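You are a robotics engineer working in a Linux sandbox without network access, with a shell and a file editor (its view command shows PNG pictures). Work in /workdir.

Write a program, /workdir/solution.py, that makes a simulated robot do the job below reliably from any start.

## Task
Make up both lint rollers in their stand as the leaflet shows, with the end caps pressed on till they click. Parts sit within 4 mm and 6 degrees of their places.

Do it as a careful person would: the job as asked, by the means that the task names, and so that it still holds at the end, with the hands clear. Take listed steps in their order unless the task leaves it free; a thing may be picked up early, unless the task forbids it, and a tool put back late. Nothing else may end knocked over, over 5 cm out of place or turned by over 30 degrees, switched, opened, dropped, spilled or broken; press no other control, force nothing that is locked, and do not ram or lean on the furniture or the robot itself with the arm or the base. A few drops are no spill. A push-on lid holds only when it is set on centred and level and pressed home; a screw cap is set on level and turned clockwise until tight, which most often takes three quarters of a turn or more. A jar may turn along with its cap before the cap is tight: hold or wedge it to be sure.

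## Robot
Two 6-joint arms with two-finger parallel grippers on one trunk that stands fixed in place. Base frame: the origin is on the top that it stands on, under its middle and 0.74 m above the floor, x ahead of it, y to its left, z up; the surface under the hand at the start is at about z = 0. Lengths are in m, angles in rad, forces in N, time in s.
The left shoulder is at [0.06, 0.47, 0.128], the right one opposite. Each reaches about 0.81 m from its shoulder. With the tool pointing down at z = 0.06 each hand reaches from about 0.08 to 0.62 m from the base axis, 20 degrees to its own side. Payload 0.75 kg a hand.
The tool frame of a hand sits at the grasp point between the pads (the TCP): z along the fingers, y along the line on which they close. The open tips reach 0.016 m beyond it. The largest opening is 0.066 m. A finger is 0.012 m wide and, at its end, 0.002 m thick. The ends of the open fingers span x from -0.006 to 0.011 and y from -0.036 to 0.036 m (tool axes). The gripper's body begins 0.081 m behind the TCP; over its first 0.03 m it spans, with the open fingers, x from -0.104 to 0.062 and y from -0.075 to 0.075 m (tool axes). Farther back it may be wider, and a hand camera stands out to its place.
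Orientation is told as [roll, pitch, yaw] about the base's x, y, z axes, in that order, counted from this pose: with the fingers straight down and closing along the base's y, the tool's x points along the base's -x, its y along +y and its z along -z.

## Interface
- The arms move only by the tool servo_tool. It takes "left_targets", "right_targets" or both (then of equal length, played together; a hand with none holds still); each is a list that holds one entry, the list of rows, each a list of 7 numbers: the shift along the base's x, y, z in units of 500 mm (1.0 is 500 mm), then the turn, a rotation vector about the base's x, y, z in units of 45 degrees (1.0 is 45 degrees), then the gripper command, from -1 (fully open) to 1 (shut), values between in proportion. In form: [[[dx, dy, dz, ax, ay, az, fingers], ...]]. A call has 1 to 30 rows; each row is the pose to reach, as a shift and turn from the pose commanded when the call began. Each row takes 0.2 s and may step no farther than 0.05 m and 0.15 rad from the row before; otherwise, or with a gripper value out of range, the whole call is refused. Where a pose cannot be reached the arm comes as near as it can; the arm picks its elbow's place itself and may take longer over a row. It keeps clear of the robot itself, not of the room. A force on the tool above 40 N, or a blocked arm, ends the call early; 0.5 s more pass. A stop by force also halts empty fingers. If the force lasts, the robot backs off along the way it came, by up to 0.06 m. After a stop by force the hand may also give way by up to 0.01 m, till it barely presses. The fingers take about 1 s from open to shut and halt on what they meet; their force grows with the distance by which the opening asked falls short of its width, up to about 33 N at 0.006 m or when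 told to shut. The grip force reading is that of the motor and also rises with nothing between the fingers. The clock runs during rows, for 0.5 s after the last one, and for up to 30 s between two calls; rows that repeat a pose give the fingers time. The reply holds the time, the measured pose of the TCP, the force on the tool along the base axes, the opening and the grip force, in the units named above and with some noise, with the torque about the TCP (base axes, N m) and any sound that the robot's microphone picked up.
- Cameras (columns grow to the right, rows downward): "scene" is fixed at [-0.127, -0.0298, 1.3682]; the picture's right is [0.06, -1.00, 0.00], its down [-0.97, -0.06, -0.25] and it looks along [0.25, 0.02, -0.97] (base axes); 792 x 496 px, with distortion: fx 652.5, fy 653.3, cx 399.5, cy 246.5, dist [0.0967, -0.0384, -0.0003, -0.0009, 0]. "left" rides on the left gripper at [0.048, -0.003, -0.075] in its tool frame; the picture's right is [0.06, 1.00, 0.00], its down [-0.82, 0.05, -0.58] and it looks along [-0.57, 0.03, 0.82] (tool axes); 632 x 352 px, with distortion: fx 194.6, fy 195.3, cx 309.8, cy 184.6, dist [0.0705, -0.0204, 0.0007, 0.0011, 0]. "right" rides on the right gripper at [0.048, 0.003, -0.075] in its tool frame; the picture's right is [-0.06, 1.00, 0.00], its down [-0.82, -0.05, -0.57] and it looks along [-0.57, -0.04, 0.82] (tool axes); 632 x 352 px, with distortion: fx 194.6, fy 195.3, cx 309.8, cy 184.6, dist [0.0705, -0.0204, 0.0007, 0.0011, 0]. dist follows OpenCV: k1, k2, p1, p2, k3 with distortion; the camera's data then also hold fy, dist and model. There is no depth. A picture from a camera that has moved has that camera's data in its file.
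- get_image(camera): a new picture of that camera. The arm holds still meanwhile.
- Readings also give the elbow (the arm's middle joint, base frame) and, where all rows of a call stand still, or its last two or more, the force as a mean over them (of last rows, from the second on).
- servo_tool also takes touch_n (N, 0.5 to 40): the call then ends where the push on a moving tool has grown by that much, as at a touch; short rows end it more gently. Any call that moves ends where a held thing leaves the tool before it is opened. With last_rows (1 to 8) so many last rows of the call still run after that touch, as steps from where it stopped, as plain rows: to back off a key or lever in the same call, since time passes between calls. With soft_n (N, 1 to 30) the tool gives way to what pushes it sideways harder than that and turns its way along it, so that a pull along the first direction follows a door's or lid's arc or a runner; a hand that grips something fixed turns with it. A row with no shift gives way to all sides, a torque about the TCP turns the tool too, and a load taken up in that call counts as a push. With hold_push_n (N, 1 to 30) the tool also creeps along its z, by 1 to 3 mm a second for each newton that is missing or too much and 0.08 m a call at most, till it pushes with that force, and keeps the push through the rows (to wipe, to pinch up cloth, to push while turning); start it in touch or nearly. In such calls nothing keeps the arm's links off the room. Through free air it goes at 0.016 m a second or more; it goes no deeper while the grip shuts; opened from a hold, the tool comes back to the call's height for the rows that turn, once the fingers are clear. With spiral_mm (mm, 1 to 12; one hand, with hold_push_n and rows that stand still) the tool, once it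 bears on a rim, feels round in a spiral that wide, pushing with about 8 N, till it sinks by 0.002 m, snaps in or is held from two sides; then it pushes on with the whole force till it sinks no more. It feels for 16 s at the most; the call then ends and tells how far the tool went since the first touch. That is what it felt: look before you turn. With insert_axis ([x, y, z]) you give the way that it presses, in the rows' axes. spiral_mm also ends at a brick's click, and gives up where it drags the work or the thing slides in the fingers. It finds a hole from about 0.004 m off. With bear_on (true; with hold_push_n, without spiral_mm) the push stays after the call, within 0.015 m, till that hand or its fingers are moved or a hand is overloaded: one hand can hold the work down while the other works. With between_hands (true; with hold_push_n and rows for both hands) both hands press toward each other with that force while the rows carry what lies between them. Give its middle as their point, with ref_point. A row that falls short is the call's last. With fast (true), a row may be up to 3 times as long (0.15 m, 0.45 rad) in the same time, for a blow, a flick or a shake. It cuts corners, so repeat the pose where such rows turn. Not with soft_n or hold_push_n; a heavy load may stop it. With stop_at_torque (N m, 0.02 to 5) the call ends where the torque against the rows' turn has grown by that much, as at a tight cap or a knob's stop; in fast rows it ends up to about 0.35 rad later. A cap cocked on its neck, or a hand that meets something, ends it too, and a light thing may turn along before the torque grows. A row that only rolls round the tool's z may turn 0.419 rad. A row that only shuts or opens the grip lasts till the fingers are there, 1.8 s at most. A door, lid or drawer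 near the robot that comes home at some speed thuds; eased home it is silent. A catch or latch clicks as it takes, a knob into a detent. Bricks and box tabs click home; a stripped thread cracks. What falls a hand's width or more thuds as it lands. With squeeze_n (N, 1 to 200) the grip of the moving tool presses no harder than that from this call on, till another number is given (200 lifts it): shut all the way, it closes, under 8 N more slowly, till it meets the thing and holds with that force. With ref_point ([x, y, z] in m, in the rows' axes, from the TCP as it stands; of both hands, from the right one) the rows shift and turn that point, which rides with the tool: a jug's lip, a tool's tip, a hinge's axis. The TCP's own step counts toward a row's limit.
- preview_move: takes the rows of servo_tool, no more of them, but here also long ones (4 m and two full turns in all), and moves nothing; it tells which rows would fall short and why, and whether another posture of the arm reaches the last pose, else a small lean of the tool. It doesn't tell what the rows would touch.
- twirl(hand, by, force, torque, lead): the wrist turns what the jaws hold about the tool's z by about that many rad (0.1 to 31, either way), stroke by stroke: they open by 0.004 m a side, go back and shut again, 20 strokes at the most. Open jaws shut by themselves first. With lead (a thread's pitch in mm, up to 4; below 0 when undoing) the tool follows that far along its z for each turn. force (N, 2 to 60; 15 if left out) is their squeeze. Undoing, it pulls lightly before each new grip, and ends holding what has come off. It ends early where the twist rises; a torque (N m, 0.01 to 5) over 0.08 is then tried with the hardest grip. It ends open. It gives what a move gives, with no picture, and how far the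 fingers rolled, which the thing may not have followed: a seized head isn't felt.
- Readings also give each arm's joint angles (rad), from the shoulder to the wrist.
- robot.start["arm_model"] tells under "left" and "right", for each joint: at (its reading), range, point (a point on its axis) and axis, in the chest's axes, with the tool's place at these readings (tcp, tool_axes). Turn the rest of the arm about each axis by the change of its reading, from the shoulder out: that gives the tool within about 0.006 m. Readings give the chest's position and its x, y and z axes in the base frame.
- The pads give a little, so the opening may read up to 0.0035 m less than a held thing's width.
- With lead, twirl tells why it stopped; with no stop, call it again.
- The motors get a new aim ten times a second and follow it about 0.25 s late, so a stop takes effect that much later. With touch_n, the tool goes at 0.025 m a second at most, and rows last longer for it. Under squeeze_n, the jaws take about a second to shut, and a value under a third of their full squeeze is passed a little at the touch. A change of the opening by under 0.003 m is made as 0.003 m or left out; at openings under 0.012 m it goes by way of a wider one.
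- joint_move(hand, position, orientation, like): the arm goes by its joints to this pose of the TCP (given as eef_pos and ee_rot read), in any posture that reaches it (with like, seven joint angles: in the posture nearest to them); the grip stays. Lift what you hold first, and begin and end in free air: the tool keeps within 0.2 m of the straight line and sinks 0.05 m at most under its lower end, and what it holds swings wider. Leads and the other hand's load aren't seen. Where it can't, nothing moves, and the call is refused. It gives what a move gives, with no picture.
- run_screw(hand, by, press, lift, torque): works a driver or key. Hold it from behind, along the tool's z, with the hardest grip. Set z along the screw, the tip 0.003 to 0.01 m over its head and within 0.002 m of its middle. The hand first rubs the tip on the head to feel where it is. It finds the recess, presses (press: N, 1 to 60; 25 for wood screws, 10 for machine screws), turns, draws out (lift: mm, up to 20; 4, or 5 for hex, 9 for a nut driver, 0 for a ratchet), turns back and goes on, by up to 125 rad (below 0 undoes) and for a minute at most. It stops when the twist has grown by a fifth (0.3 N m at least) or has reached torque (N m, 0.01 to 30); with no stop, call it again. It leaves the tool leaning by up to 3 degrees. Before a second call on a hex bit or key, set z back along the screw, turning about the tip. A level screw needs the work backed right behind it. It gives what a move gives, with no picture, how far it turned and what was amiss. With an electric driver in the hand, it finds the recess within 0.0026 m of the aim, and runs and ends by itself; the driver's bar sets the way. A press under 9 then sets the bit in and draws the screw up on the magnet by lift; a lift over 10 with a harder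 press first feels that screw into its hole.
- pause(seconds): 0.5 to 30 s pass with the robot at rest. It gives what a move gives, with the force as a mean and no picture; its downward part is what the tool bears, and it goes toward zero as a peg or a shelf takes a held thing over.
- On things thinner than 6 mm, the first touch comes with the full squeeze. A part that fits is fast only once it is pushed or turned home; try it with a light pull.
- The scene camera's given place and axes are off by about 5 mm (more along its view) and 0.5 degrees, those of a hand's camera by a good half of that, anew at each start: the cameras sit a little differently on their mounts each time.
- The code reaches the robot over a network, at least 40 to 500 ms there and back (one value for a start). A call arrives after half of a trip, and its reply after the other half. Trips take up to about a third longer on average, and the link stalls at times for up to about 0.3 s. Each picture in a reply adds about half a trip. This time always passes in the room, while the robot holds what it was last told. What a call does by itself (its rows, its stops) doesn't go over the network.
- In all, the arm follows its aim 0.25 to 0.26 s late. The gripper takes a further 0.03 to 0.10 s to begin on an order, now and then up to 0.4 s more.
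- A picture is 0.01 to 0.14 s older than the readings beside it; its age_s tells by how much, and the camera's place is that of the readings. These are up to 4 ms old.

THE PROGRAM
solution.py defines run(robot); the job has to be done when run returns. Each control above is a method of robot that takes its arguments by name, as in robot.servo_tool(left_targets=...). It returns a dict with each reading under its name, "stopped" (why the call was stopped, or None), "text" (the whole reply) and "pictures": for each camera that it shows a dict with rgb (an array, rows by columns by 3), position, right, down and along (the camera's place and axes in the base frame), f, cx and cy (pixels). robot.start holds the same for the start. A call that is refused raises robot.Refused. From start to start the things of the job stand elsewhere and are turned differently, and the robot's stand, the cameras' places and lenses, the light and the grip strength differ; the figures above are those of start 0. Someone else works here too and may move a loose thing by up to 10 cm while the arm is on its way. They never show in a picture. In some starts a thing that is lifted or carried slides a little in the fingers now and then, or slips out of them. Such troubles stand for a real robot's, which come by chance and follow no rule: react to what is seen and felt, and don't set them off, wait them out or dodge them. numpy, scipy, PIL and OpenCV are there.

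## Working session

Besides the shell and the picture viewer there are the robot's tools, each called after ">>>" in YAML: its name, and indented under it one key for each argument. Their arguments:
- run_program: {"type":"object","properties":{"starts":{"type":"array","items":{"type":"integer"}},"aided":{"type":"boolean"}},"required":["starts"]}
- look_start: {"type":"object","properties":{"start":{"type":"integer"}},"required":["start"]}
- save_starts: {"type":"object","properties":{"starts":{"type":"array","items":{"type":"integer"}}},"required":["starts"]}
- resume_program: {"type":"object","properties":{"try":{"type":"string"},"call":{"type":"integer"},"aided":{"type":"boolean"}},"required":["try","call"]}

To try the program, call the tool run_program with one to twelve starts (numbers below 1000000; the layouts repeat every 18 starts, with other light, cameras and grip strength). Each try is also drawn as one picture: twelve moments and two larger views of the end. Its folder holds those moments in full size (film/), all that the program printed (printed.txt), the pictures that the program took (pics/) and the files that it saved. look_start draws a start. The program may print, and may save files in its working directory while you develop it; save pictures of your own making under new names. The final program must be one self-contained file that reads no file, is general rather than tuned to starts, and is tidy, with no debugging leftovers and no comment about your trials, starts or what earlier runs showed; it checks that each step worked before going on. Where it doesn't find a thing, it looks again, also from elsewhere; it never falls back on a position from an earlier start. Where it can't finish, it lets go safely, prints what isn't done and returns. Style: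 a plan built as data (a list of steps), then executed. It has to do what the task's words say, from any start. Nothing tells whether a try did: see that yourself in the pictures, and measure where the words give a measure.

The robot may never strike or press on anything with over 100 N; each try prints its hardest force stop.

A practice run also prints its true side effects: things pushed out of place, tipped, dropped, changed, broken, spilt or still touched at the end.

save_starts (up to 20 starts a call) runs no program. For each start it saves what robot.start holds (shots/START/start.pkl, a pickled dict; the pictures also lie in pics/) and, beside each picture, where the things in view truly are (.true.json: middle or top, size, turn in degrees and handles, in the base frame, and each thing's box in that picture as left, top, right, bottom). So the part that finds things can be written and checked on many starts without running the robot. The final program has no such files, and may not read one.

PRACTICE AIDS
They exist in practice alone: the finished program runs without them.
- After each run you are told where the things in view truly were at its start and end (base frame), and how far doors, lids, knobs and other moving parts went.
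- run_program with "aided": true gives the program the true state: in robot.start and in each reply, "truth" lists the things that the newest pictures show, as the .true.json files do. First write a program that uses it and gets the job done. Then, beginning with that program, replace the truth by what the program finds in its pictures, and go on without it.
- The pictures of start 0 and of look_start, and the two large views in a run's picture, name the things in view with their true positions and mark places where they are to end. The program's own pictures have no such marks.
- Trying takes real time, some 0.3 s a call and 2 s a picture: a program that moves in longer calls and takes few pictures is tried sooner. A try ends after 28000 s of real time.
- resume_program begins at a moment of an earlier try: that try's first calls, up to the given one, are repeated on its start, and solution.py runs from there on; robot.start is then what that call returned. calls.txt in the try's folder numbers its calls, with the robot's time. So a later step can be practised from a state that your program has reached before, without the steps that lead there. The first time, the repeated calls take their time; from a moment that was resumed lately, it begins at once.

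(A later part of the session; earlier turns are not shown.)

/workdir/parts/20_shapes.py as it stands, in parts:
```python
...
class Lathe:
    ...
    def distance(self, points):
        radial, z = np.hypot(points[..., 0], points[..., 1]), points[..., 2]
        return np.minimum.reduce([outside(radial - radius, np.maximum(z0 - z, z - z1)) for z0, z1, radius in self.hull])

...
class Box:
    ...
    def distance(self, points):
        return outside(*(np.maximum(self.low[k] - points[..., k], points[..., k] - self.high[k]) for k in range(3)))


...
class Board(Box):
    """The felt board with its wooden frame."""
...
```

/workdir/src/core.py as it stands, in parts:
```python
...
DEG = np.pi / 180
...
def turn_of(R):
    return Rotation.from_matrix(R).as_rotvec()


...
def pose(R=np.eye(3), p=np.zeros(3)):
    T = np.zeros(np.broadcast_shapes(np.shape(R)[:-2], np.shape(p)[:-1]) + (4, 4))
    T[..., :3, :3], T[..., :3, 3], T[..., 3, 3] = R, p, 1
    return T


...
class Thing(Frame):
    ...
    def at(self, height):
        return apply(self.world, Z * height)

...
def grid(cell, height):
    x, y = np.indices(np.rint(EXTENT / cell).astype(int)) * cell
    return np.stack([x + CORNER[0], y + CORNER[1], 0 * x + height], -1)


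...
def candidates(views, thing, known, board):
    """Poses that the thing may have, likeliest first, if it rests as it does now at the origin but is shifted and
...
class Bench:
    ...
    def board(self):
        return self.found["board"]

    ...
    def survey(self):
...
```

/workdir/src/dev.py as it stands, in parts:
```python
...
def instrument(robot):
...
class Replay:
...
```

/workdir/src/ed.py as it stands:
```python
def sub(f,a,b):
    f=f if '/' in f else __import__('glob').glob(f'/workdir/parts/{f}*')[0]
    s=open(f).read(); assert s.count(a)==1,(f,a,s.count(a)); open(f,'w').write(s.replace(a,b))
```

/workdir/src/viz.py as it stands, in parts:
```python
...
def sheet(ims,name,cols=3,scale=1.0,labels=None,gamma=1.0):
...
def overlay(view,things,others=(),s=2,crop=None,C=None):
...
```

```bash
cd /workdir && cat parts/60_planning.py parts/70_search.py parts/75_bench.py
```

```text
# ---------------------------------------------------------------------------------------------
# Planning: where to grip, where to watch from, and how to get there
# ---------------------------------------------------------------------------------------------

STANDOFF = 0.055    # how far back along the fingers a grip is approached from, and left
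LIFT = 0.045
HOVER = 0.020
SPINS = spun(2, np.arange(0, 360, 15) * DEG)


def parked(arm):
    return np.array([-0.3 * SIDES[arm.side], -0.3, 1.8, 0.0, 1.2, 0.0])


def as_obstacle(arm, joints):
    return Thing("arm", pose(), shape=Balls(*body_balls(links(arm.base, joints), arm.opening)))


def gap(balls, things):
    """How near each set of balls comes to any of the things."""
    centres, radii = balls
    return np.concatenate([np.minimum.reduce([(thing.distance(batch) - radii).min(-1) for thing in things])
                           for batch in np.array_split(centres, centres.size // 60000 + 1)])


def backed(tools, by):
    return tools @ pose(p=-Z * by)


def route(arm, goal, obstacles, margin=0.025):
    """Joint angles to pass through, so that the arm and what it holds keep clear of the obstacles."""
    def clearance(joints):
        frames = links(arm.base, joints)
        centres, radii = body_balls(frames, arm.opening)
        if arm.held:
            carried = arm.held.shape.balls()
            centres = np.hstack([centres, apply_each(frames[-1] @ arm.held.T, carried[:, :3])])
            radii = np.append(radii, carried[:, 3])
        upper, hand = len(UPPER_ARM_BALLS), len(UPPER_ARM_BALLS) + len(FOREARM_BALLS)
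        own = length(centres[:, :upper, None] - centres[:, None, hand:]) - radii[:upper, None] - radii[hand:]
        return np.minimum(gap((centres, radii), obstacles), own.min((1, 2)))

    def roomy(joints):
        from_ends = cdist(joints * SWEEP, ends * SWEEP)
        return clearance(joints) >= np.minimum((at_ends - 2 * MM + 0.08 * from_ends).min(1), margin)

    def passable(a, b):
        return roomy(np.linspace(a, b, int(length((b - a) * SWEEP) / 0.008) + 2)).all()

    ends = np.array([arm.joints, goal])
    at_ends = np.minimum(clearance(ends), 0.6 * margin)
    if passable(*ends):
        return [goal]
    share = np.clip(random.uniform(-0.4, 1.4, (500, 1)), 0, 1)
    vias = ends[0] + share * (goal - ends[0]) + random.normal(size=(500, 6)) * random.uniform(0.05, 0.6, (500, 1))
    vias = np.clip(vias, LOWEST + 0.15, HIGHEST - 0.15)
    vias = vias[(np.abs(vias[:, 4]) > 0.15) & (vias[:, 2] > 0.5)]
    nodes = np.vstack([ends, vias[roomy(vias)][:150]])
    costs, tried = cdist(nodes * SWEEP, nodes * SWEEP) ** 1.2 + 0.04, set()
    for _ in range(600):
        totals, towards = dijkstra(costs, indices=1, return_predecessors=True)
        if np.isinf(totals[0]):
            break
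        path = [0]
        while path[-1] != 1:
            a, b = path[-1], towards[path[-1]]
            if (a, b) not in tried and not passable(nodes[a], nodes[b]):
                costs[a, b] = costs[b, a] = 0
                break
            tried.add((a, b))
            path.append(b)
        else:
            return nodes[path[1:]]
    if margin > 0.015:
        return route(arm, goal, obstacles, margin / 2)
    raise Trouble(f"no clear way for the {arm.side} arm")


def rate(arm, ways, opening, obstacles, close_by=()):
    """Joint angles and costs for candidate ways of the tool (..., poses along the way, 4, 4), with either bend of
    the wrist as a new first axis. Obstacles are given room where there is any; things close by are just not touched."""
    joints = np.stack([joints_for(arm.base, ways, bend) for bend in (1, -1)])
    costs = np.full(joints.shape[:-2], np.inf)
    usable = np.ptp(joints, axis=-2).max(-1) < 1.1
    if usable.any():
        balls = body_balls(links(arm.base, joints[usable]), opening)
        room = gap(balls, obstacles).min(-1)
        fits = (room > 3 * MM) & (gap(balls, close_by).min(-1) > 1 * MM if close_by else True)
        wrist = np.abs(joints[usable][..., 3:])
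        cost = (8 * np.maximum(1 - room / 0.02, 0) ** 2 + 6 * np.maximum(1 - wrist[..., 1].min(-1) / 0.6, 0) ** 2
                + 0.15 * (wrist[..., ::2] ** 2).sum(-1).max(-1) + np.maximum(1.2 - joints[usable][..., 2].min(-1), 0))
        costs[usable] = np.where(fits, cost, np.inf)
    return joints, costs


# Where a part may be gripped, best first: height on it and depth beyond the TCP (mm); the best slope of the fingers.
Grips = namedtuple("Grips", "places slope squeeze")
GRIPS = {
    "pink handle": Grips([(59, 7), (108, 3), (130, 3)], 25, 30),
    "white handle": Grips([(76, 3)], 25, 30),
    "short roll": Grips([(36, 3), (52, 3)], 40, 6),
    "long roll": Grips([(52, 3), (70, 3), (88, 3)], 40, 4.5),
    "spool": Grips([(52, 3), (70, 3), (90, 3)], 40, 25),
    "pink cap": Grips([(10, 11), (12, 10), (13, 8)], 55, 30),
    "white cap": Grips([(10, 11), (12, 10), (13, 8)], 55, 30),
    "cover": Grips([(60, 3), (85, 3), (115, 3)], 35, 8),
}
SLOPES = (5, 15, 25, 35, 45, 55, 70, 88)
REVERSIBLE = ("short roll", "long roll", "spool")

Transfer = namedtuple("Transfer", "cost arm reverse take take_joints give give_joints")


def grip_poses(name):
    """Tool poses in the part's frame, with the hand's camera toward the part's foot, and their costs."""
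    grips, poses, costs = GRIPS[name], [], []
    for (rank, (height, depth)), slope in product(enumerate(grips.places), SLOPES):
        poses.append(backed(shifted(spun(1, (90 + slope) * DEG), Z * height * MM), depth * MM))
        costs.append(0.6 * rank + ((slope - grips.slope) / 20) ** 2)
    return np.array(poses), np.array(costs)


def opening_for(part):
    return min(2 * part.shape.radius_at(GRIPS[part.name].places[0][0] * MM) + 0.022, WIDEST)


def reversal(part):
    return shifted(spun(0, np.pi), Z * part.shape.height)


def plan_transfer(arm, part, seat, travel, obstacles, ground, beneath):
    """The best way for an arm to take a part and bring it down by travel into the pose seat."""
    grips, grip_costs = grip_poses(part.name)
    grips, opening = SPINS @ grips[:, None], opening_for(part)
    tools = seat @ grips
    ways = [*(shifted(tools, Z * rise) for rise in np.linspace(travel + HOVER, 0, 4)), backed(tools, STANDOFF)]
    give_joints, give_costs = rate(arm, np.stack(ways, -3), opening, obstacles, [*ground, *beneath])
    best = Transfer(np.inf, *[None] * 6)
    for reverse in (False, True) if part.name in REVERSIBLE and part.axis[2] < 0.7 else (False,):
        tools = (part.world @ reversal(part) if reverse else part.world) @ grips
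        ways = [*(backed(tools, by) for by in np.linspace(STANDOFF, 0, 4)), shifted(tools, Z * LIFT)]
        take_joints, take_costs = rate(arm, np.stack(ways, -3), opening, [*obstacles, *beneath], [*ground, part])
        change = take_joints[:, None, :, :, None, -1] - give_joints[None, :, :, None, :, 0]
        costs = (take_costs[:, None, :, :, None] + give_costs[None, :, :, None, :] + grip_costs[:, None, None]
                 + np.nan_to_num(length(change * SWEEP)))
        a, b, k, i, j = np.unravel_index(costs.argmin(), costs.shape)
        if costs.min() < best.cost:
            best = Transfer(costs.min(), arm, reverse, grips[k, i], take_joints[a, k, i], grips[k, j],
                            give_joints[b, k, j])
    return best


def plan_viewpoint(arm, point, distance, slope, obstacles, across=None, keep_out=()):
    """Joint angles from which the hand's camera sees a point between the open fingers: from about the distance and
    the slope (degrees) given, and as nearly square to the direction across as can be."""
    distances, slopes, headings = np.array(list(product(
        distance * np.array([0.85, 1, 1.2, 1.5, 2]), slope + np.array([-15, 0, 15, 30]), range(0, 360, 15)))).T
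    turns = spun(2, headings * DEG) @ spun(1, (125 + slopes) * DEG)
    cameras = turns @ arm.mount
    eyes = point - cameras[:, :3, 2] * distances[:, None]
    joints, costs = rate(arm, shifted(turns, eyes - cameras[:, :3, 3])[:, None], WIDEST, [*obstacles, *keep_out])
    sight = point + unit(eyes - point)[:, None] * np.linspace(0.05, distances, 12).T[:, :, None]
    costs += 4 * np.abs(np.log(distances / distance)) + ((slopes - slope) / 20) ** 2
    costs += 6 * np.clip(1 - gap((sight, 0.0), obstacles) / 0.015, 0, 1)
    if across is not None:
        costs += 4 * (unit(flat(eyes - point)) @ unit(flat(across))) ** 2
    if np.isinf(costs.min()):
        raise Trouble(f"the {arm.side} hand has nowhere to look from")
    return joints[np.unravel_index(costs.argmin(), costs.shape)][0]
# ---------------------------------------------------------------------------------------------
# Searching the bench for things
# ---------------------------------------------------------------------------------------------

CORNER, EXTENT = np.array([-0.05, -0.68]), np.array([0.84, 1.36])       # the part of the top that is searched


def grid(cell, height):
    x, y = np.indices(np.rint(EXTENT / cell).astype(int)) * cell
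    return np.stack([x + CORNER[0], y + CORNER[1], 0 * x + height], -1)


def find_board(views, body):
    """Roughly where a red rectangle of the board's size lies."""
    cells = grid(0.01, Board.height)
    red = np.zeros(cells.shape[:2], np.float32)
    for view in views:
        colour = view.sample(view.project(cells)) + 12
        red += np.clip(np.log(colour[..., 0] / colour[..., 1]) / 0.15 - 1, -0.5, 1) * view.shows(cells, body)
    offsets = np.moveaxis(np.indices((91, 91)) - 45, 0, -1) * 0.01
    yaws, scores = np.arange(-90, 90, 1.5) * DEG, []
    for yaw in yaws:
        beyond = (np.abs(offsets @ spun(2, yaw)[:2, :2]) - Board.half).max(-1)
        pattern = np.clip(-beyond / 0.01, -1, 1) * (beyond < 0.05)
        scores.append(cv2.filter2D(red, -1, pattern, borderType=cv2.BORDER_CONSTANT) / np.maximum(pattern, 0).sum())
    k, i, j = np.unravel_index(np.argmax(scores), np.shape(scores))
    note("board", np.max(scores))  # dev
    if np.max(scores) > 0.5:
        return Thing("board", shifted(spun(2, yaws[k]), flat(cells[i, j])))


@lru_cache(16)
def edge_points(view):
    """The edges in a view, once for either side being the inner one: the rays to them, the outward normals of the
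    planes through them, and their weights for each cue."""
    image = np.log(view.rgb + 40)
    slope = (cv2.Sobel(image, -1, 1, 0) + 1j * cv2.Sobel(image, -1, 0, 1)) / 8
    power = (np.abs(slope) ** 2).mean(-1)
    grain = ndimage.gaussian_filter((slope ** 2).mean(-1), 1.8)
    rows, columns = np.nonzero(view.free & (power > 0.008 ** 2))
    heading = np.angle(grain[rows, columns]) / 2
    across, pixels = np.column_stack([np.cos(heading), np.sin(heading)]), np.column_stack([columns, rows])
    here = power[rows, columns]
    straight = np.abs(grain[rows, columns]) / ndimage.gaussian_filter(power, 1.8)[rows, columns]
    crest = straight > 0.7
    for side in (1, -1):
        crest &= here >= ndimage.map_coordinates(power, (pixels + side * across).T[::-1], order=1)
    weights = np.tile((here / (here + 0.02 ** 2) * straight ** 4)[crest], 2)
    pixels, across = np.tile(pixels[crest], (2, 1)), np.vstack([across[crest], -across[crest]])
    inner, outer = (view.rgb[tuple(np.clip(np.rint(pixels + k * across), 0, view.size - 1).astype(int).T[::-1])]
                    for k in (-2, 2))
    rays = view.rays(pixels)
    normals = np.cross(view.rays(pixels + across[:, ::-1] * [-1, 1]), rays)
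    return rays, unit(normals), weights * length(normals) * cue_fits(inner, outer)


def candidates(views, thing, known, board):
    """Poses that the thing may have, likeliest first, if it rests as it does now at the origin but is shifted and
    turned on the table or the board. Each edge point votes for where the thing would be if it were one of its
    marks; votes count only as far as they come from all round."""
    marks = np.array(thing.shape.marks(thing.T))
    cell, turns = (0.002, 1) if len(marks) == 1 else (max(0.004, length(marks[:, :2]).max() / 25), 45)
    cells = grid(cell, Board.height)
    off_board, size = board.distance(cells), (turns, *cells.shape[:2])
    places, votes = [], []
    for view in views:
        rays, normals, weights = edge_points(view)
        height = marks[:, 2].mean() + Board.height
        reach = (height - view.eye[2]) / np.minimum(rays[:, 2], -1e-3)
        points = view.eye + rays * reach[:, None]
        keep = (reach > 0) & (rays[:, 2] < -0.15) & (weights[marks[:, 5].astype(int)].max(0) > 0.2 / view.focal[0])
        keep &= (np.abs(points[:, :2] - CORNER - EXTENT / 2) < EXTENT / 2 + np.ptp(marks[:, 2])).all(1)
        keep[keep] = view.shows(points[keep], known)
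        rays, normals, weights = rays[keep], normals[keep], weights[:, keep]
        outward = np.exp(1j * np.arctan2(normals[:, 1], normals[:, 0]))
        for (x, y, z, heading, roundness, cue), ground in product(marks, (0, Board.height)):
            reach = (z + ground + roundness * normals[:, 2] - view.eye[2]) / rays[:, 2]
            turn = outward * np.exp(-1j * heading)
            origin = (view.eye + rays * reach[:, None] - roundness * normals) @ [1, 1j, 0] - turn * complex(x, y)
            i, j = np.rint([(origin.real - CORNER[0]) / cell, (origin.imag - CORNER[1]) / cell]).astype(int)
            k = np.rint(np.angle(turn) * turns / (2 * np.pi)).astype(int) % turns
            counts = (reach > 0) & (i >= 0) & (i < size[1]) & (j >= 0) & (j < size[2])
            counts[counts] = (off_board[i[counts], j[counts]] > 0) == (ground == 0)
            places.append(np.ravel_multi_index((k[counts], i[counts], j[counts]), size))
            votes.append((weights[int(cue)] * reach * outward)[counts])
    places, votes = np.concatenate(places), np.concatenate(votes)
    total, *pull = (ndimage.gaussian_filter(np.bincount(places, share, np.prod(size)).astype(np.float32).reshape(size),
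                                            (0.6, 1.1, 1.1), mode="wrap", truncate=2.5)
                    for share in (np.abs(votes), votes.real, votes.imag))
    score = total - np.hypot(*pull)
    peaks = np.argwhere((score == ndimage.maximum_filter(score, (3, 7, 7), mode="wrap")) & (score > 0.25 * score.max()))
    return [shifted(spun(2, 2 * np.pi * k / turns), cells[i, j] * [1, 1, off_board[i, j] <= 0]) @ thing.T
            for k, i, j in peaks[np.argsort(-score[tuple(peaks.T)])][:40]]


def lying(name, height, rise=0):
    """A part on its side, with its middle at a height (mm) and its axis rising by an angle (degrees)."""
    return shifted(spun(1, (90 - rise) * DEG), Z * height * MM) @ pose(p=-Z * PARTS[name].height / 2)


# The ways in which each thing can rest, likeliest first.
RESTING = {
    "stand": [pose()],
    "leaflet": [spun(1, 29.3 * DEG)],
    "tub": [pose()],
    "white handle": [lying("white handle", 29.5), lying("white handle", 27, 8.5), lying("white handle", 24.5, -11)],
    "pink handle": [lying("pink handle", 22), lying("pink handle", 17.4, 7), lying("pink handle", 17.6, -6)],
    "spool": [pose(), lying("spool", 15)],
    "long roll": [pose(), lying("long roll", 19.5)],
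    "short roll": [pose(), lying("short roll", 16)],
    "pink cap": [pose(), lying("pink cap", 16.4)],
    "white cap": [pose(), lying("white cap", 19.4)],
    "cover": [pose(), lying("cover", 25)],
}


def locate(views, name, known, board):
    for T in RESTING[name]:
        results = []
        for start in candidates(views, Thing(name, T), known, board)[:4]:
            thing = Thing(name, start)
            results.append((best_fit(views, thing, known, LEVEL * 4 * MM, Z * 3 * DEG, 0 * Z), thing))
        (share, count), thing = max(results, key=lambda result: result[0][0])
        note("locate", name, share, count)  # dev
        if share > 0.55 and count > 60:
            return thing
# ---------------------------------------------------------------------------------------------
# The bench: what is known to stand where, and looking for it
# ---------------------------------------------------------------------------------------------

TABLE = Thing("table", pose(), shape=Box([-2, -2, -1], [2, 2, 0]))
# While something has not been found, the arms stay high and near.
UNSEEN = [Thing("unseen", pose(), shape=Box([near, -0.55, -1], [2, 0.55, top]))
          for near, top in ((0.05, 0.15), (0.46, 0.28), (0.59, 2))]
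LOOKOUTS = np.array([(0.2, 0.07, 0), (0.2, 0.28, 0), (0.45, 0.32, 0)])


def own_bounds(trunk):
    """The robot's fixed parts, and the bounds that keep its arms over its own footprint and below its head."""
    def post(name, T, *hull):
        return Thing(name, T, trunk, Lathe([(z, radius) for *ends, radius in hull for z in ends], (), ANY, hull=hull))

    body = [post("mast", axis_pose([0, 0, 0.03], [-0.167, 0, 0.544]), (0, 570, 35)),
            post("mast foot", pose(), (0, 100, 58)),
            *(post("turret", pose(p=SHOULDER * [1, side, 0]), (0, 22, 112), (22, 160, 75)) for side in SIDES.values())]
    return body, [Thing("bound", pose(), trunk, Box(low, high)) for low, high in (
        ([-2, 0.58, -1], [2, 2, 2]), ([-2, -2, -1], [2, -0.58, 2]), ([-2, -2, 0.62], [2, 2, 2]))]


class Bench:
    def __init__(self, robot):
        self.robot, self.trunk, self.found, self.scene_pose = robot, Frame(pose()), {}, None
        self.body, self.bounds = own_bounds(self.trunk)
        self.arms = [Arm(robot, side) for side in SIDES]
        for arm in self.arms:
            arm.find_fingers(robot.start["pictures"][arm.side])

    def other(self, arm):
        return self.arms[arm is self.arms[0]]

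    @property
    def board(self):
        return self.found["board"]

    @property
    def stand(self):
        return self.found["stand"]

    @property
    def landmarks(self):
        return [self.found[name] for name in ("board", "stand") if name in self.found]

    @property
    def things(self):
        return [*self.found.values(), *self.body]

    @property
    def ground(self):
        return [TABLE, self.board]

    def obstacles(self, *but):
        unseen = UNSEEN if len(self.found) < len(SHAPES) else []
        return [thing for thing in (*self.bounds, TABLE, *self.things, *unseen) if thing not in but]

    def go(self, arm, joints):
        other = self.other(arm)
        if np.abs(joints - arm.joints).max() > 0.03:
            arm.follow(route(arm, joints, [*self.obstacles(arm.held), as_obstacle(other, other.joints)]))

    def park(self, arm):
        self.go(arm, parked(arm))

    def picture(self, camera):
        return self.robot.get_image(camera=camera)["pictures"][camera]

    def look(self, arm, picture=None):
        view = arm.view_of(picture or self.picture(arm.side))
        view.robot_balls = self.other(arm).balls()
        was = view.T  # dev
        view.placed = any(landmarks and arm.learn_from(view, landmarks, self.things)
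                          for landmarks in (self.landmarks, self.landmarks[:-1]))
        note("look", arm.side, difference(view.T, was) * 1e3)  # dev
        return view

    def overview(self, picture=None):
        view = View(picture or self.picture("scene"))
        view.robot_balls = [np.concatenate(each) for each in zip(*(arm.balls() for arm in self.arms))]
        if self.scene_pose is not None:
            view.T, view.placed = self.scene_pose, True
        return view

    def look_down(self, arm, point):
        other = self.other(arm)
        obstacles = [*self.obstacles(*UNSEEN), as_obstacle(other, other.joints)]
        self.go(arm, plan_viewpoint(arm, point, 0.36, 55, obstacles, keep_out=UNSEEN))
        return self.look(arm)

    def tour(self):
        views = []
        for arm in self.arms:
            self.look(arm)
            for point in LOOKOUTS[::-1]:
                views.append(self.look_down(arm, point * [1, SIDES[arm.side], 1]))
            views.append(self.overview())
            self.park(arm)
            views.append(self.look(arm))
        return views

    def survey(self):
        pictures = self.robot.start["pictures"]
        views = [self.overview(pictures["scene"]), *(self.look(arm, pictures[arm.side]) for arm in self.arms)]
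        for arm in self.arms:
            self.park(arm)
        scene = self.overview()
        board = self.found["board"] = find_board([*views, scene], self.body)
        Fit([scene], [board], [Loose(board, LEVEL * 0.012, Z * 1.5 * DEG), Loose(scene, 0.006, 0.4 * DEG)], self.body).search((1, 0.5, 0.2)).refine()
        note("board fit", support([scene], board, self.body), board.T[:3, 3] * 1e3)  # dev
        stand = locate([scene], "stand", self.things, board)
        if stand:
            self.found["stand"] = stand
            Fit([scene], [board, stand], [Loose(stand, LEVEL * 0.002, Z * DEG), Loose(scene, 0.006, 0.4 * DEG)], self.body).refine()
            note("stand", difference(inv(board.T) @ stand.T, pose()) * 1e3)  # dev
        self.scene_pose, scene.placed = scene.T, True
        self.views = [scene, *self.tour()]
```

```bash
cd /workdir && cat parts/80_work.py src/dev.py; cat exp_survey.py t29.py
```

```text
# ---------------------------------------------------------------------------------------------
# The work
# ---------------------------------------------------------------------------------------------

# Heights count up from the bottom of the hole: where the part's foot meets what it goes onto, and where it ends.
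Step = namedtuple("Step", "part hole onto mouth seat clicks")
PLAN = [
    Step("pink handle", "TRAVEL", None, Stand.depth, 0.0, False),
    Step("short roll", "TRAVEL", "pink handle", 0.146, 0.080, False),
    Step("pink cap", "TRAVEL", "pink handle", 0.155, 0.146, True),
    Step("white handle", "HOME", None, Stand.depth, 0.0, False),
    Step("spool", "HOME", "white handle", 0.224, 0.112, False),
    Step("long roll", "HOME", "spool", 0.214, 0.112, False),
    Step("white cap", "HOME", "white handle", 0.224, 0.215, True),
    Step("cover", "HOME", "white cap", 0.231, 0.107, False),
]
HANDLES = {step.hole: step.part for step in PLAN if step.onto is None}


class Fitting:
    """One go at a step of the plan."""

    def __init__(self, bench, step):
        self.bench, self.step, self.part = bench, step, bench.parts[step.part]
        self.roller = [bench.parts[done.part] for done in PLAN[:PLAN.index(step)] if done.hole == step.hole]
        self.transfer = self.plan()
        self.arm, self.watcher = self.transfer.arm, bench.other(self.transfer.arm)

    @property
    def hole(self):
        return self.bench.stand.world @ pose(p=[0, Stand.holes[self.step.hole][0], Stand.height - Stand.depth])

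    @property
    def guide(self):
        """The frame along whose z the part has to slide on."""
        if not self.roller:
            return self.hole
        handle, onto = self.roller[0].world, self.bench.parts[self.step.onto]
        return handle @ pose(p=flat(apply(inv(handle), onto.at(onto.shape.height))))

    @property
    def foot(self):
        return apply(inv(self.guide), self.part.at(0))

    def plan(self):
        bench, step, part = self.bench, self.step, self.part
        beneath, seat = [bench.stand, *self.roller], self.hole @ pose(p=Z * step.seat)
        obstacles = bench.obstacles(part, *beneath, *bench.ground)
        best = min((plan_transfer(arm, part, seat, step.mouth - step.seat,
                                  [*obstacles, as_obstacle(other, parked(other))], bench.ground, beneath)
                    for arm, other in (bench.arms, bench.arms[::-1])), key=lambda transfer: transfer.cost)
        if best.arm is None:
            raise Trouble(f"no hand can get at the {part.name}")
        if best.reverse:
            part.T = part.T @ reversal(part)
        note("plan", part.name, best.arm.side, best.cost, "slope", np.arcsin(-best.take[2, 2]) / DEG, "h", best.take[2, 3] * 1e3, best.take_joints[3], best.give_joints[0])  # dev
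        return best

    def sight(self, scales):
        """Looks where the resting part is now."""
        part, view = self.part, self.bench.look(self.arm)
        was = part.middle  # dev
        turn = np.array([0.6, 0.6, 3 * length(flat(part.axis))]) * DEG
        share, count = best_fit([view], part, self.bench.things, np.array([2, 2, 0.4]) * MM, turn,
                                Z * part.shape.height / 2, scales)
        note("sight", part.name, (part.middle - was) * 1e3, part.axis, share, count)  # dev
        snap("sight " + part.name, [view], [part], self.bench.things)  # dev
        if share < (0.25 if part.shape.clear else 0.38):
            raise Trouble(f"the {part.name} is not where it was")

    def take(self):
        bench, arm, part, transfer = self.bench, self.arm, self.part, self.transfer
        bench.park(self.watcher)
        arm.set_grip(opening_for(part))
        bench.go(arm, transfer.take_joints[0])
        self.sight((1, 3))
        arm.glide(backed(part.world @ transfer.take, 6 * MM), 6 * MM)
        self.sight((1,))
        arm.settle(part.world @ transfer.take, 1.2 * MM)
        note("at grip", difference(arm.hand.T, part.world @ transfer.take) * 1e3)  # dev
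        arm.set_grip(0, GRIPS[part.name].squeeze)
        if abs(2 * part.shape.radius_at(min(transfer.take[2, 3], part.shape.height - 2 * MM)) - 2 * MM - arm.opening) > 3.5 * MM:
            raise Trouble(f"the fingers missed the {part.name}")
        part.attach(arm.hand)
        arm.held = part
        arm.glide(shifted(arm.hand.T, Z * LIFT), 6 * MM)

    def measure(self, scales=(1,)):
        """Sees with both hands' cameras how the part and the roller under it stand."""
        bench, part, roller = self.bench, self.part, self.roller
        views = [bench.look(self.watcher), bench.look(self.arm)]
        views[1].attach(self.arm.hand)
        was = part.T  # dev
        pivot = Z * apply(inv(part.world), self.arm.hand.T[:3, 3])[2] if self.arm.held else Z * part.shape.height / 2
        shift, turn = (([2, 0.7, 2], [1.2, 3.5, 1.2]) if self.arm.held else ([1, 1, 2], [1, 1, 0])) * np.array([[MM], [DEG]])
        best_fit(views, part, bench.things, shift, turn, pivot, scales)
        loose = [Loose(bench.stand, [0.5 * MM, 0.5 * MM, 0], [0, 0, 0.3 * DEG])]
        loose += [Loose(handle, LEVEL * 0.3 * MM, LEVEL * 1.3 * DEG, Z * 0.02) for handle in roller[:1]]
        Fit(views, [bench.stand, *roller], loose, bench.things).search()
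        loose += [Loose(each, LEVEL * 0.3 * MM, LEVEL * 0.2 * DEG, Z * each.shape.height / 2) for each in roller[1:]]
        loose += [Loose(part, shift, turn, pivot), *(Loose(frame, 0.8 * MM, 0.15 * DEG) for frame in (views[0], self.arm.hand))]
        Fit(views, [part, *roller, bench.stand, bench.board], loose, bench.things).refine()
        note("measure", part.name, "foot", self.foot * 1e3, "tilt", swing(self.guide[:3, 2], part.axis)[:2] / DEG, "change", difference(part.T, was) * 1e3, [np.round(support([v], t, bench.things), 2).tolist() for t in (part, *roller[:1]) for v in views], "handle", *[x for t in roller[:1] for x in (apply(inv(self.hole), t.at(0)) * 1e3, t.axis[:2] / DEG)])  # dev
        snap("measure " + part.name, views[::-1], [part, *roller, bench.stand], bench.things)  # dev

    def tool_for(self, guide, height):
        """The pose of the tool that has the part on the z axis of guide, with its foot at a height."""
        foot = self.part.at(0)
        upright = turned(self.arm.hand.T, swing(self.part.axis, guide[:3, 2]), foot)
        return shifted(upright, apply(guide, Z * height) - foot)

    def bring(self):
        bench, arm = self.bench, self.arm
        bench.go(arm, self.transfer.give_joints[0])
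        mouth = apply(self.guide, Z * (self.step.mouth + 0.005))
        obstacles = [*bench.obstacles(), as_obstacle(arm, self.transfer.give_joints)]
        self.watcher.set_grip(WIDEST)
        bench.go(self.watcher, plan_viewpoint(self.watcher, mouth, 0.17, 15 if self.roller else 40, obstacles,
                                              arm.hand.T[:3, 2]))
        self.measure((1, 2, 4))

    def start_on(self):
        """Lines the part up just over the mouth and lowers it a little; where it catches, lifts it and aims anew."""
        arm, mouth = self.arm, self.step.mouth
        for aside in (0 * X, 0 * X, *spokes(5)[[0, 2, 4, 1, 3]] * 1.2 * MM):
            for _ in range(3):
                arm.settle(shifted(self.tool_for(self.guide, mouth + 4 * MM), aside), 0.7 * MM, self.part.T[:3, 3])
                self.measure()
                if length(flat(self.part.at(0) - aside - apply(self.guide, Z * mouth))) < 1.1 * MM:
                    break
            arm.glide(shifted(self.tool_for(self.guide, mouth - 7 * MM), aside), 1.5 * MM)
            self.measure()
            if self.foot[2] < mouth - 3.3 * MM and length(flat(self.foot)) < 4 * MM:
                return
            note("CAUGHT")  # dev
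            arm.glide(shifted(arm.hand.T, Z * (mouth + 7 * MM - self.foot[2])), 3 * MM)
        raise Trouble(f"the {self.part.name} does not start on")

    def slide_home(self):
        seat = self.step.seat
        for _ in range(9):
            height = max(self.foot[2] - 0.03, seat - 2 * MM)
            self.arm.glide(self.tool_for(self.hole, height), 3 * MM)
            note("slide", self.foot * 1e3, height)  # dev
            if self.foot[2] > height + 4 * MM or height < seat:
                self.measure((1, 2))
                if self.foot[2] < seat + 2.5 * MM:
                    return
        raise Trouble(f"the {self.part.name} does not slide home")

    def press_home(self):
        self.arm.sounds.clear()
        for force in (10, 17, 24, 30):
            self.arm.push(-Z * force, self.part.middle)
            self.measure()
            if any("snap" in sound or "click" in sound for sound in self.arm.sounds):
                return
        raise Trouble(f"the {self.part.name} does not click")

    def let_go(self):
        arm, part = self.arm, self.part
        arm.set_grip(opening_for(part))
        arm.held = None
        part.attach(self.roller[0] if self.roller else self.bench.stand)
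        arm.glide(backed(arm.hand.T, STANDOFF), 8 * MM)
        self.measure((1, 2))
        if length(self.foot - Z * self.step.seat) > 3.5 * MM:
            raise Trouble(f"the {part.name} does not sit in its place")
        part.T = shifted(part.T, Z * (self.step.seat - self.foot[2]))

    def carry_out(self):
        for action in (self.take, self.bring, self.start_on, self.press_home if self.step.clicks else self.slide_home,
                       self.let_go):
            action()


def run(robot):
    bench = Bench(robot)
    bench.survey()
    for step in PLAN:
        Fitting(bench, step).carry_out()
    for arm in bench.arms:
        bench.park(arm)
"""dev only: room from the truth"""
import core
from shapefit import *
def true_room(entries):
    th={t.name:t for t in map(true_thing,[e for e in entries if 'size' in e]) if t}
    c=flat(th['board'].T[:3,3]); fx=[]
    lf=[e for e in entries if 'leaflet' in e['name']]
    lf=flat(lf[0]['centre']) if lf else c+[.26,0,0]
    fx.append(Thing('leaflet',shifted(spun(1,29.3*DEG),lf-X*.095),shape=Box([0,-.215,0],[.1,.215,.308])))
    fx.append(Thing('tub',pose(p=c+[.075,-.52,0]),shape=Box([-.12,-.09,0],[.12,.09,.135])))
    fx.append(Thing('wall',pose(p=c),shape=Box([-2,.625,-1],[2,2,2]))); fx.append(Thing('wall',pose(p=c),shape=Box([.39,-2,-1],[2,2,2])))
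    fx.append(Thing('ceiling',pose(p=c),shape=Box([.05,-2,.62],[2,2,2])))
    ground=[Thing('table',pose(),shape=Box([-2,-2,-1],[2,2,0])),th['board']]
    for n in ('pink handle','white handle'):
        for z in (.016,th[n].shape.height-.022): fx.append(Thing('rest',pose(p=flat(th[n].at(z))),shape=Box([-.007,-.022,0],[.007,.022,.037])))
    return th,fx,ground
import os, traceback, time, viz
from harness import Rec
np.set_printoptions(precision=1,suppress=True,linewidth=250,sign=' ',legacy='1.25')
class Log(Rec):
    truth={}
    def put(s,name,kw,r):
        Rec.put(s,name,kw,r)
        for e in r.get('truth') or []: s.truth[e['name']]=e
        if name in('servo_tool','joint_move'):
            h=kw.get('hand') or ('left' if 'left_targets' in kw else 'right')
            extra=[l for l in r['text'].splitlines() if not l.startswith(('left','right','chest','clock'))]
            if name=='servo_tool' or extra or r['stopped']: core.note('   ',name[:5],h,r['clock'],'F',r[h+'_ft_force'],'open',r[h+'_opening'],r[h+'_finger_force'],r['stopped'] or '',extra or '')
def instrument(robot):
    robot=Log(robot); out=open('out.txt','w'); os.makedirs('snaps',exist_ok=True)
    def note(*a): print(robot.n,*[round(float(x),4 if abs(x)<.1 else 2) if isinstance(x,(float,np.floating)) else x for x in a],file=out,flush=True)
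    def snap(tag,views,things,others):
        ims=[viz.overlay(v,things,others,s=2,C=core) for v in views]
        im=np.hstack([i[::-1,::-1][:704,330:934] for i in ims if i.shape[0]==704] or ims[:1]).copy()
        cv2.putText(im,f'{robot.n} {tag}',(4,20),0,.7,(255,255,0),2); cv2.imwrite(f'snaps/{robot.n:03d}_{tag.replace(" ","_")}.jpg',im[...,::-1])
        for t in things:
            for e in robot.truth.values():
                k=true_thing(e) if 'size' in e else None
                if k and k.name==t.name: note('      vs truth',t.name,(t.middle-e['centre'])*1e3,'true tilt',e['tilt'],e['foot_top_z'])
    core.note,core.snap=note,snap
    return robot
def main(robot,aided=False):
    robot=instrument(robot); t=time.process_time()
    checkpoints()
    try: core.run(robot)
    except Trouble as e:
        print('TROUBLE',e); core.note('TROUBLE',e)
        for c in ('scene','left','right'): robot.get_image(camera=c)
    except Exception: print(traceback.format_exc()[-700:])
    core.note('cpu',time.process_time()-t)
class Replay:
    class Refused(Exception): pass
    def __init__(s,run,upto=1e9):
        import harness
        s.L=[e for e in harness.load(run) if e[0]!='note']; s.start=s.L[0][2]; s.i=0; s.upto=upto
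    def __getattr__(s,name):
        def call(**kw):
            s.i+=1
            if s.i>=min(len(s.L),s.upto): raise SystemExit
            n,k,r=s.L[s.i]
            if n!=name: print('diverged at',s.i,n,name); raise SystemExit
            return r
        return call
import pickle
def save_state(obj,path):
    class P(pickle.Pickler):
        def persistent_id(s,o): return 'robot' if isinstance(o,(Rec,Replay)) else None
    with open(path,'wb') as f: P(f).dump(obj)
def load_state(path,robot):
    class U(pickle.Unpickler):
        def persistent_load(s,k): return robot
    return U(open(path,'rb')).load()
def checkpoints():
    old=core.Fitting.__init__
    def init(s,bench,step):
        save_state(bench,f'state_{bench.robot.n:03d}_{core.PLAN.index(step)}.pkl'); old(s,bench,step)
    core.Fitting.__init__=init
def resumed(robot,run,k):
    import glob
    robot=instrument(robot); b=load_state(sorted(glob.glob(f'/workdir/runs/{run}/state_*_{k}.pkl'))[0],robot)
    for n,p in b.parts.items(): p.shape=PARTS[n]
    for s in core.PLAN[:k]: b.parts[s.part].T[2,3]=s.seat+(.008 if s.onto is None else 0)
    checkpoints(); return b
import sys; sys.path.insert(0,'/workdir/src')
import dev, core
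def run(robot):
    robot=dev.instrument(robot); b=core.Bench(robot); b.survey(); return b
import sys,os; sys.path.insert(0,'/workdir/src')
import dev, exp_survey
os.makedirs('/tmp/rp',exist_ok=True); os.chdir('/tmp/rp')
try: exp_survey.run(dev.Replay(sys.argv[1]))
except SystemExit: pass
print(open('out.txt').read())
```

```bash
cd /workdir && cat src/harness.py src/viz.py src/shapefit.py src/ed.py build.py truth.py snaps.py t27.py t28.py; ls runs; df -h . | tail -1
```

```text
import pickle, numpy as np, cv2
class Rec:
    """records calls + replies; pictures are kept as png bytes"""
    def __init__(s,robot):
        s.r=robot; s.Refused=robot.Refused; s.start=robot.start; s.f=open('log.pkl','wb'); s.n=0; s.put('start',{},robot.start)
    def put(s,name,kw,r):
        r=dict(r); r['pictures']={c:{**p,'rgb':cv2.imencode('.png',p['rgb'])[1]} for c,p in r.get('pictures',{}).items()}
        pickle.dump((name,kw,r),s.f); s.f.flush()
    def note(s,**kw): s.put('note',kw,{})
    def __getattr__(s,name):
        def call(**kw):
            r=getattr(s.r,name)(**kw); s.n+=1; s.put(name,kw,r); return r
        return call
def load(run):
    out=[]
    with open(f'/workdir/runs/{run}/log.pkl','rb') as f:
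        while True:
            try: e=pickle.load(f)
            except EOFError: return out
            for p in e[2]['pictures'].values(): p['rgb']=cv2.imdecode(p['rgb'],1)
            out.append(e)
import numpy as np, cv2
def sheet(ims,name,cols=3,scale=1.0,labels=None,gamma=1.0):
    ims=[cv2.resize(np.ascontiguousarray(i),None,fx=scale,fy=scale,interpolation=cv2.INTER_AREA if scale<1 else cv2.INTER_CUBIC) for i in ims]
    h=max(i.shape[0] for i in ims); w=max(i.shape[1] for i in ims); rows=-(-len(ims)//cols)
    W=np.zeros((h*rows,w*cols,3),np.uint8)
    for k,i in enumerate(ims):
        if i.ndim==2: i=np.dstack([i]*3)
        i=(255*(i/255)**gamma).astype(np.uint8)
        cv2.putText(i,str(labels[k] if labels else k),(3,14),0,0.5,(255,255,0),1)
        W[k//cols*h:k//cols*h+i.shape[0],k%cols*w:k%cols*w+i.shape[1]]=i
    cv2.imwrite(f'/workdir/pics/{name}.png',W[...,::-1])
def overlay(view,things,others=(),s=2,crop=None,C=None):
    if C is None: import core as C
    im=cv2.resize(np.clip(view.rgb,0,255).astype(np.uint8),None,fx=s,fy=s,interpolation=cv2.INTER_CUBIC)
    for t in things:
        o=C.Outline(view,t,[*things,*others])
        if not len(o.local): continue
        off,good=o.match(1.5)
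        for u,d,g in zip(o.pixels,off,good):
            q=g*np.exp(-(d/1.2)**2)
            cv2.circle(im,tuple(np.rint(((u+.5)*s-.5)*16).astype(int)),14,(0,255,0) if q>.4 else (255,200,0) if q>.15 else (255,0,0),-1,cv2.LINE_AA,4)
    if crop is not None:
        c=(view.project(crop[0])*s).astype(int); r=crop[1]*s
        im=cv2.copyMakeBorder(im,r,r,r,r,cv2.BORDER_CONSTANT); c=np.clip(c,0,view.size*s); im=im[c[1]:c[1]+2*r,c[0]:c[0]+2*r]
    return im
from core import *
def true_thing(x):
    names={'pink roller handle':'pink handle','white roller handle':'white handle','short sticky roll':'short roll','long sticky roll':'long roll','blue spool':'spool','clear roller cover':'cover','pink end cap':'pink cap','white end cap':'white cap','roller stand':'stand','red felt board':'board'}
    if x['name'] not in names: return None
    n=names[x['name']]; c=np.array(x['centre'])
    if n=='board': return Thing(n,pose(rot(Z*(x['yaw']+90)*DEG),flat(c)),shape=Board())
    if n=='stand': return Thing(n,pose(rot(Z*(x['yaw']+90)*DEG),c-Z*.023),shape=Stand())
    ax=Z if x['tilt']<45 else rot(Z*(x['yaw']+90)*DEG)@X
    return Thing(n,axis_pose(c-ax*PARTS[n].height/2,ax))
def rls(A,b,w):
    x=np.zeros(A.shape[1])
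    for s in (2,1,.7,.5,.5):
        ww=w/(1+((b-A@x)/s)**2)**2; H=A.T*ww@A+np.eye(len(x))/(.003**2); x=np.linalg.solve(H,A.T*ww@b)
    return x*1000,np.sqrt(np.diag(np.linalg.inv(H)))*1000
def report(name,pairs):
    R=[]
    for v,t,others in pairs:
        o=Outline(v,t,others)
        if len(o.local): R.append(np.column_stack([o.local,o.pull@t.world[:3,:3],*o.match(2.0)]))
    if not R: return
    R=np.vstack(R); P,G,d,w=R[:,:3],R[:,3:6],R[:,6],R[:,7]; sh=pairs[0][1].shape; print(name)
    if name in('board','stand'):
        hx,hy=sh.half-.0055 if name=='board' else sh.half
        for k,h in ((0,hx),(1,hy)):
            for s in (1,-1):
                m=np.isclose(P[:,k],s*h)&np.isclose(P[:,2],sh.height); print('  side',k,s,*rls(np.c_[G[m,k]*s,G[m,2]],d[m],w[m]))
        if name=='stand':
            for n,(y,r) in sh.holes.items():
                m=length(P[:,:2]-[0,y])<.015; rad=unit(flat(P[m]-[0,y,0])); print('  ',n,*rls(np.c_[G[m,:2],(G[m]*rad).sum(1)],d[m],w[m]))
        return
    r=length(P[:,:2]); gr=(G*unit(flat(P))).sum(1); used=np.zeros(len(P),bool)
    for z0,r0 in [sh.outline[k] for k in sh.rims]+[(z,a*MM) for a,_ in sh.rings for z in (0,sh.height)]:
        m=np.isclose(P[:,2],z0)&np.isclose(r,r0); used|=m
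        if m.sum()>5: print('  rim z=%.1f r=%.1f'%(z0*1000,r0*1000),'dz,dr',*rls(np.c_[G[m,2],gr[m]],d[m],w[m]),m.sum())
    for a,b in sh.bands:
        out=[]
        zs=np.linspace(a[0],b[0],max(2,int((b[0]-a[0])/.012)+2))
        for z0,z1 in zip(zs,zs[1:]):
            m=~used&(P[:,2]>z0)&(P[:,2]<z1)
            if m.sum()>3: out.append('%.0f:%.2f'%(P[m,2].mean()*1000,r[m].mean()*1000+rls(gr[m,None],d[m],w[m])[0][0]))
        print('  flank',*out)
def sub(f,a,b):
    f=f if '/' in f else __import__('glob').glob(f'/workdir/parts/{f}*')[0]
    s=open(f).read(); assert s.count(a)==1,(f,a,s.count(a)); open(f,'w').write(s.replace(a,b))
import glob,sys
def text(dev=True):
    t='\n\n'.join(open(f).read() for f in sorted(glob.glob('/workdir/parts/*.py')))
    return t+'\n\ndef note(*a): pass\ndef snap(*a,**k): pass\n' if dev else ''.join(l for l in t.splitlines(True) if not l.rstrip().endswith('# dev'))
if __name__=='__main__':
    open('/workdir/src/core.py','w').write(text())
    if 'final' in sys.argv: open('/workdir/solution.py','w').write(text(False))
import json,pickle,glob
def truth(i):
    out={}
    for c in ('scene','left','right'):
        t=json.load(open(f'/workdir/shots/{i}/pics/000_{c}.true.json'))
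        for x in t['things']:
            out.setdefault(x['name'],x)
    return out
def start(i): return pickle.load(open(f'/workdir/shots/{i}/start.pkl','rb'))
import sys,glob,cv2; sys.path.insert(0,'src')
from viz import *
run=glob.glob(f'runs/{sys.argv[1]}')[0]; fs=[f for n in sys.argv[2:] for f in sorted(glob.glob(f'{run}/snaps/{int(n):03d}_*'))]
ims=[cv2.imread(f)[...,::-1] for f in fs]
sheet(ims,'a',1 if len(ims)==1 else 2 if max(i.shape[1] for i in ims)>700 else 3,1 if len(ims)==1 else .75,labels=['']*len(ims),gamma=.8)
import sys; sys.path.insert(0,'src')
import harness, viz
L=harness.load(sys.argv[1])[:42]
ims=[p['rgb'] for n,k,r in L[1:] for c,p in r['pictures'].items()][:11]
viz.sheet([i[::-1,::-1] if i.shape[0]==352 else __import__('cv2').resize(i,(562,352)) for i in ims],'a',3)
print([(n,r.get('left_eef_pos'),r.get('right_eef_pos')) for n,k,r in L[:9]])
import sys,time; sys.path.insert(0,'src')
from dev import *; from truth import *
core.note=lambda *a: print(*a,end=' ')
for i in range(18):
    class R: start=start(i)
    arms=[Arm(R,s) for s in SIDES]; th,fx,ground=true_room(list(truth(i).values()))
    sv=View(R.start['pictures']['scene']); sv.robot_balls=[np.concatenate(x) for x in zip(*[a.balls() for a in arms])]
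    vs=[sv]+[a.view_of(R.start['pictures'][a.side]) for a in arms]
    t=time.time(); b=find_board(vs); d0=difference(b.T,th['board'].T)*1e3
    s=best_fit([sv],b,OWN_BODY,LEVEL*.012,Z*1.5*DEG,0*Z,(1,2))
    print(i,d0[[0,1,5]],(difference(b.T,th['board'].T)*1e3)[[0,1,5]],np.round(s,2).tolist(),round(time.time()-t,2))
002_start6
003_start0
004_start0
004_start18
005_start6
005_start8
006_start0
007_start0
007_start6
008_start0
009_start0
009_start14
009_start4
009_start7
009_start8
009_start9
010_start0
011_start0
012_start0
012_start4
012_start7
012_start9
013_start0
/dev/vda        252G  2.3G   79G   3% /
```

View /workdir/start0/pics/000_scene.png

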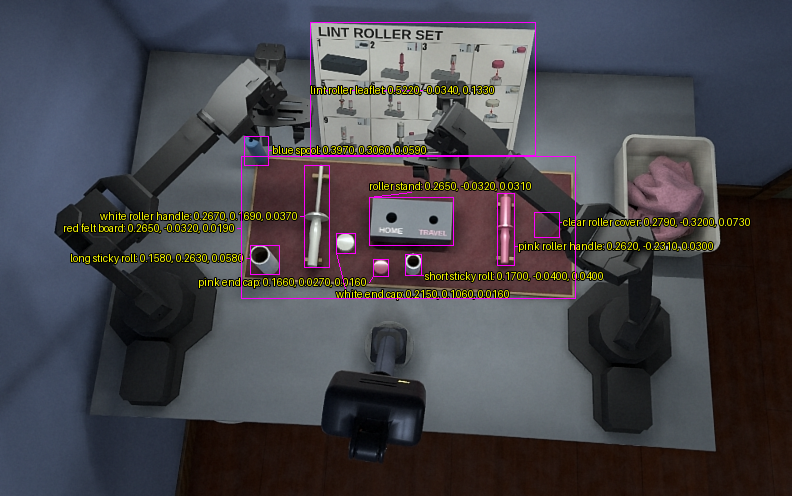

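```bash
cd /workdir && python3 - <<'E'
import sys; sys.path.insert(0,'src')
from ed import sub
sub('70','''    cells = grid(cell, Board.height)
    off_board, size = board.distance(cells), (turns, *cells.shape[:2])''','''    cells = grid(cell, 0)
    cells[..., 2] = Board.height * (board.distance(cells) < 0)
    size = (turns, *cells.shape[:2])''')
sub('70','''(off_board[i[counts], j[counts]] > 0) == (ground == 0)''','''cells[i[counts], j[counts], 2] == ground''')
sub('70','''cells[i, j] * [1, 1, off_board[i, j] <= 0])''','''cells[i, j])''')
E
python3 build.py; for s in 0 4 7 9; do python3 t29.py 012_start$s; done
```

```text
diverged at 7 get_image joint_move
0 look left [ 0.  0.  0.  0.  0.  0.]
0 look right [ 0.  0.  0.  0.  0.  0.]
5 board 2.6
5 board fit (0.9452904988850731, 238) [272.  -24.8   0. ]
5 locate stand 0.9 204
5 stand [-0.2 -0.4  8.   0.   0.  -1.2]
6 look left [-1.   0.5 -1.  -0.8  5.2  5.2]

diverged at 7 get_image joint_move
0 look left [ 0.  0.  0.  0.  0.  0.]
0 look right [ 0.  0.  0.  0.  0.  0.]
5 board 1.36
5 board fit (0.6945015848248078, 172) [ 368.1   60.2    0. ]
5 locate stand 0.27 208
6 look left [  8.4  -6.    4.3  -5.6 -24.2  -0. ]

diverged at 8 get_image joint_move
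0 look left [ 0.  0.  0.  0.  0.  0.]
0 look right [ 0.  0.  0.  0.  0.  0.]
6 board 2.35
6 board fit (0.877037223785116, 192) [ 375.2   71.1    0. ]
6 locate stand 0.87 208
6 stand [ 0.  -1.2  8.   0.   0.  -1.1]
7 look left [ 16.7   5.1  -0.5  34.7 -13.4  22.3]

diverged at 8 get_image joint_move
0 look left [ 0.  0.  0.  0.  0.  0.]
0 look right [ 0.  0.  0.  0.  0.  0.]
6 board 1.92
6 board fit (0.7173989745247442, 189) [ 378.    20.5    0. ]
6 locate stand 0.35 208
7 look left [  7.5  10.   -0.3  70.1 -18.7 -70.3]
```

```bash
cd /workdir && cat > t30.py <<'E'
import sys,os; sys.path.insert(0,'/workdir/src')
import dev, core, viz
from core import *
os.makedirs('/tmp/rp',exist_ok=True); os.chdir('/tmp/rp')
ims=[]
for run in sys.argv[1:]:
    robot=dev.instrument(dev.Replay(run)); b=Bench(robot)
    old=core.locate
    def loc(views,name,known,board):
        c=candidates(views,Thing(name,pose()),known,board)[:4]
        print([ (T[:3,3]*1e3,turn_of(T[:3,:3])[2]/DEG) for T in c])
        ims.append(viz.overlay(views[0],[board,Thing(name,c[0])],known,s=2,crop=(board.at(0),190)))
        return old(views,name,known,board)
    core.locate=loc
    try: b.survey()
    except SystemExit: pass
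    core.locate=old
viz.sheet(ims,'a',2,gamma=.8)
E
python3 t30.py 012_start4 012_start9
```

```text
[(array([ 646., -460.,    0.]), 0.0), (array([ 646., -408.,    0.]), 0.0), (array([ 646., -432.,    0.]), 0.0), (array([ 646., -380.,    0.]), 0.0)]
diverged at 7 get_image joint_move
[(array([ 666., -468.,    0.]), 0.0), (array([ 662., -528.,    0.]), 0.0), (array([ 418., -476.,    0.]), 0.0), (array([ 662., -472.,    0.]), 176.0)]
diverged at 8 get_image joint_move
```

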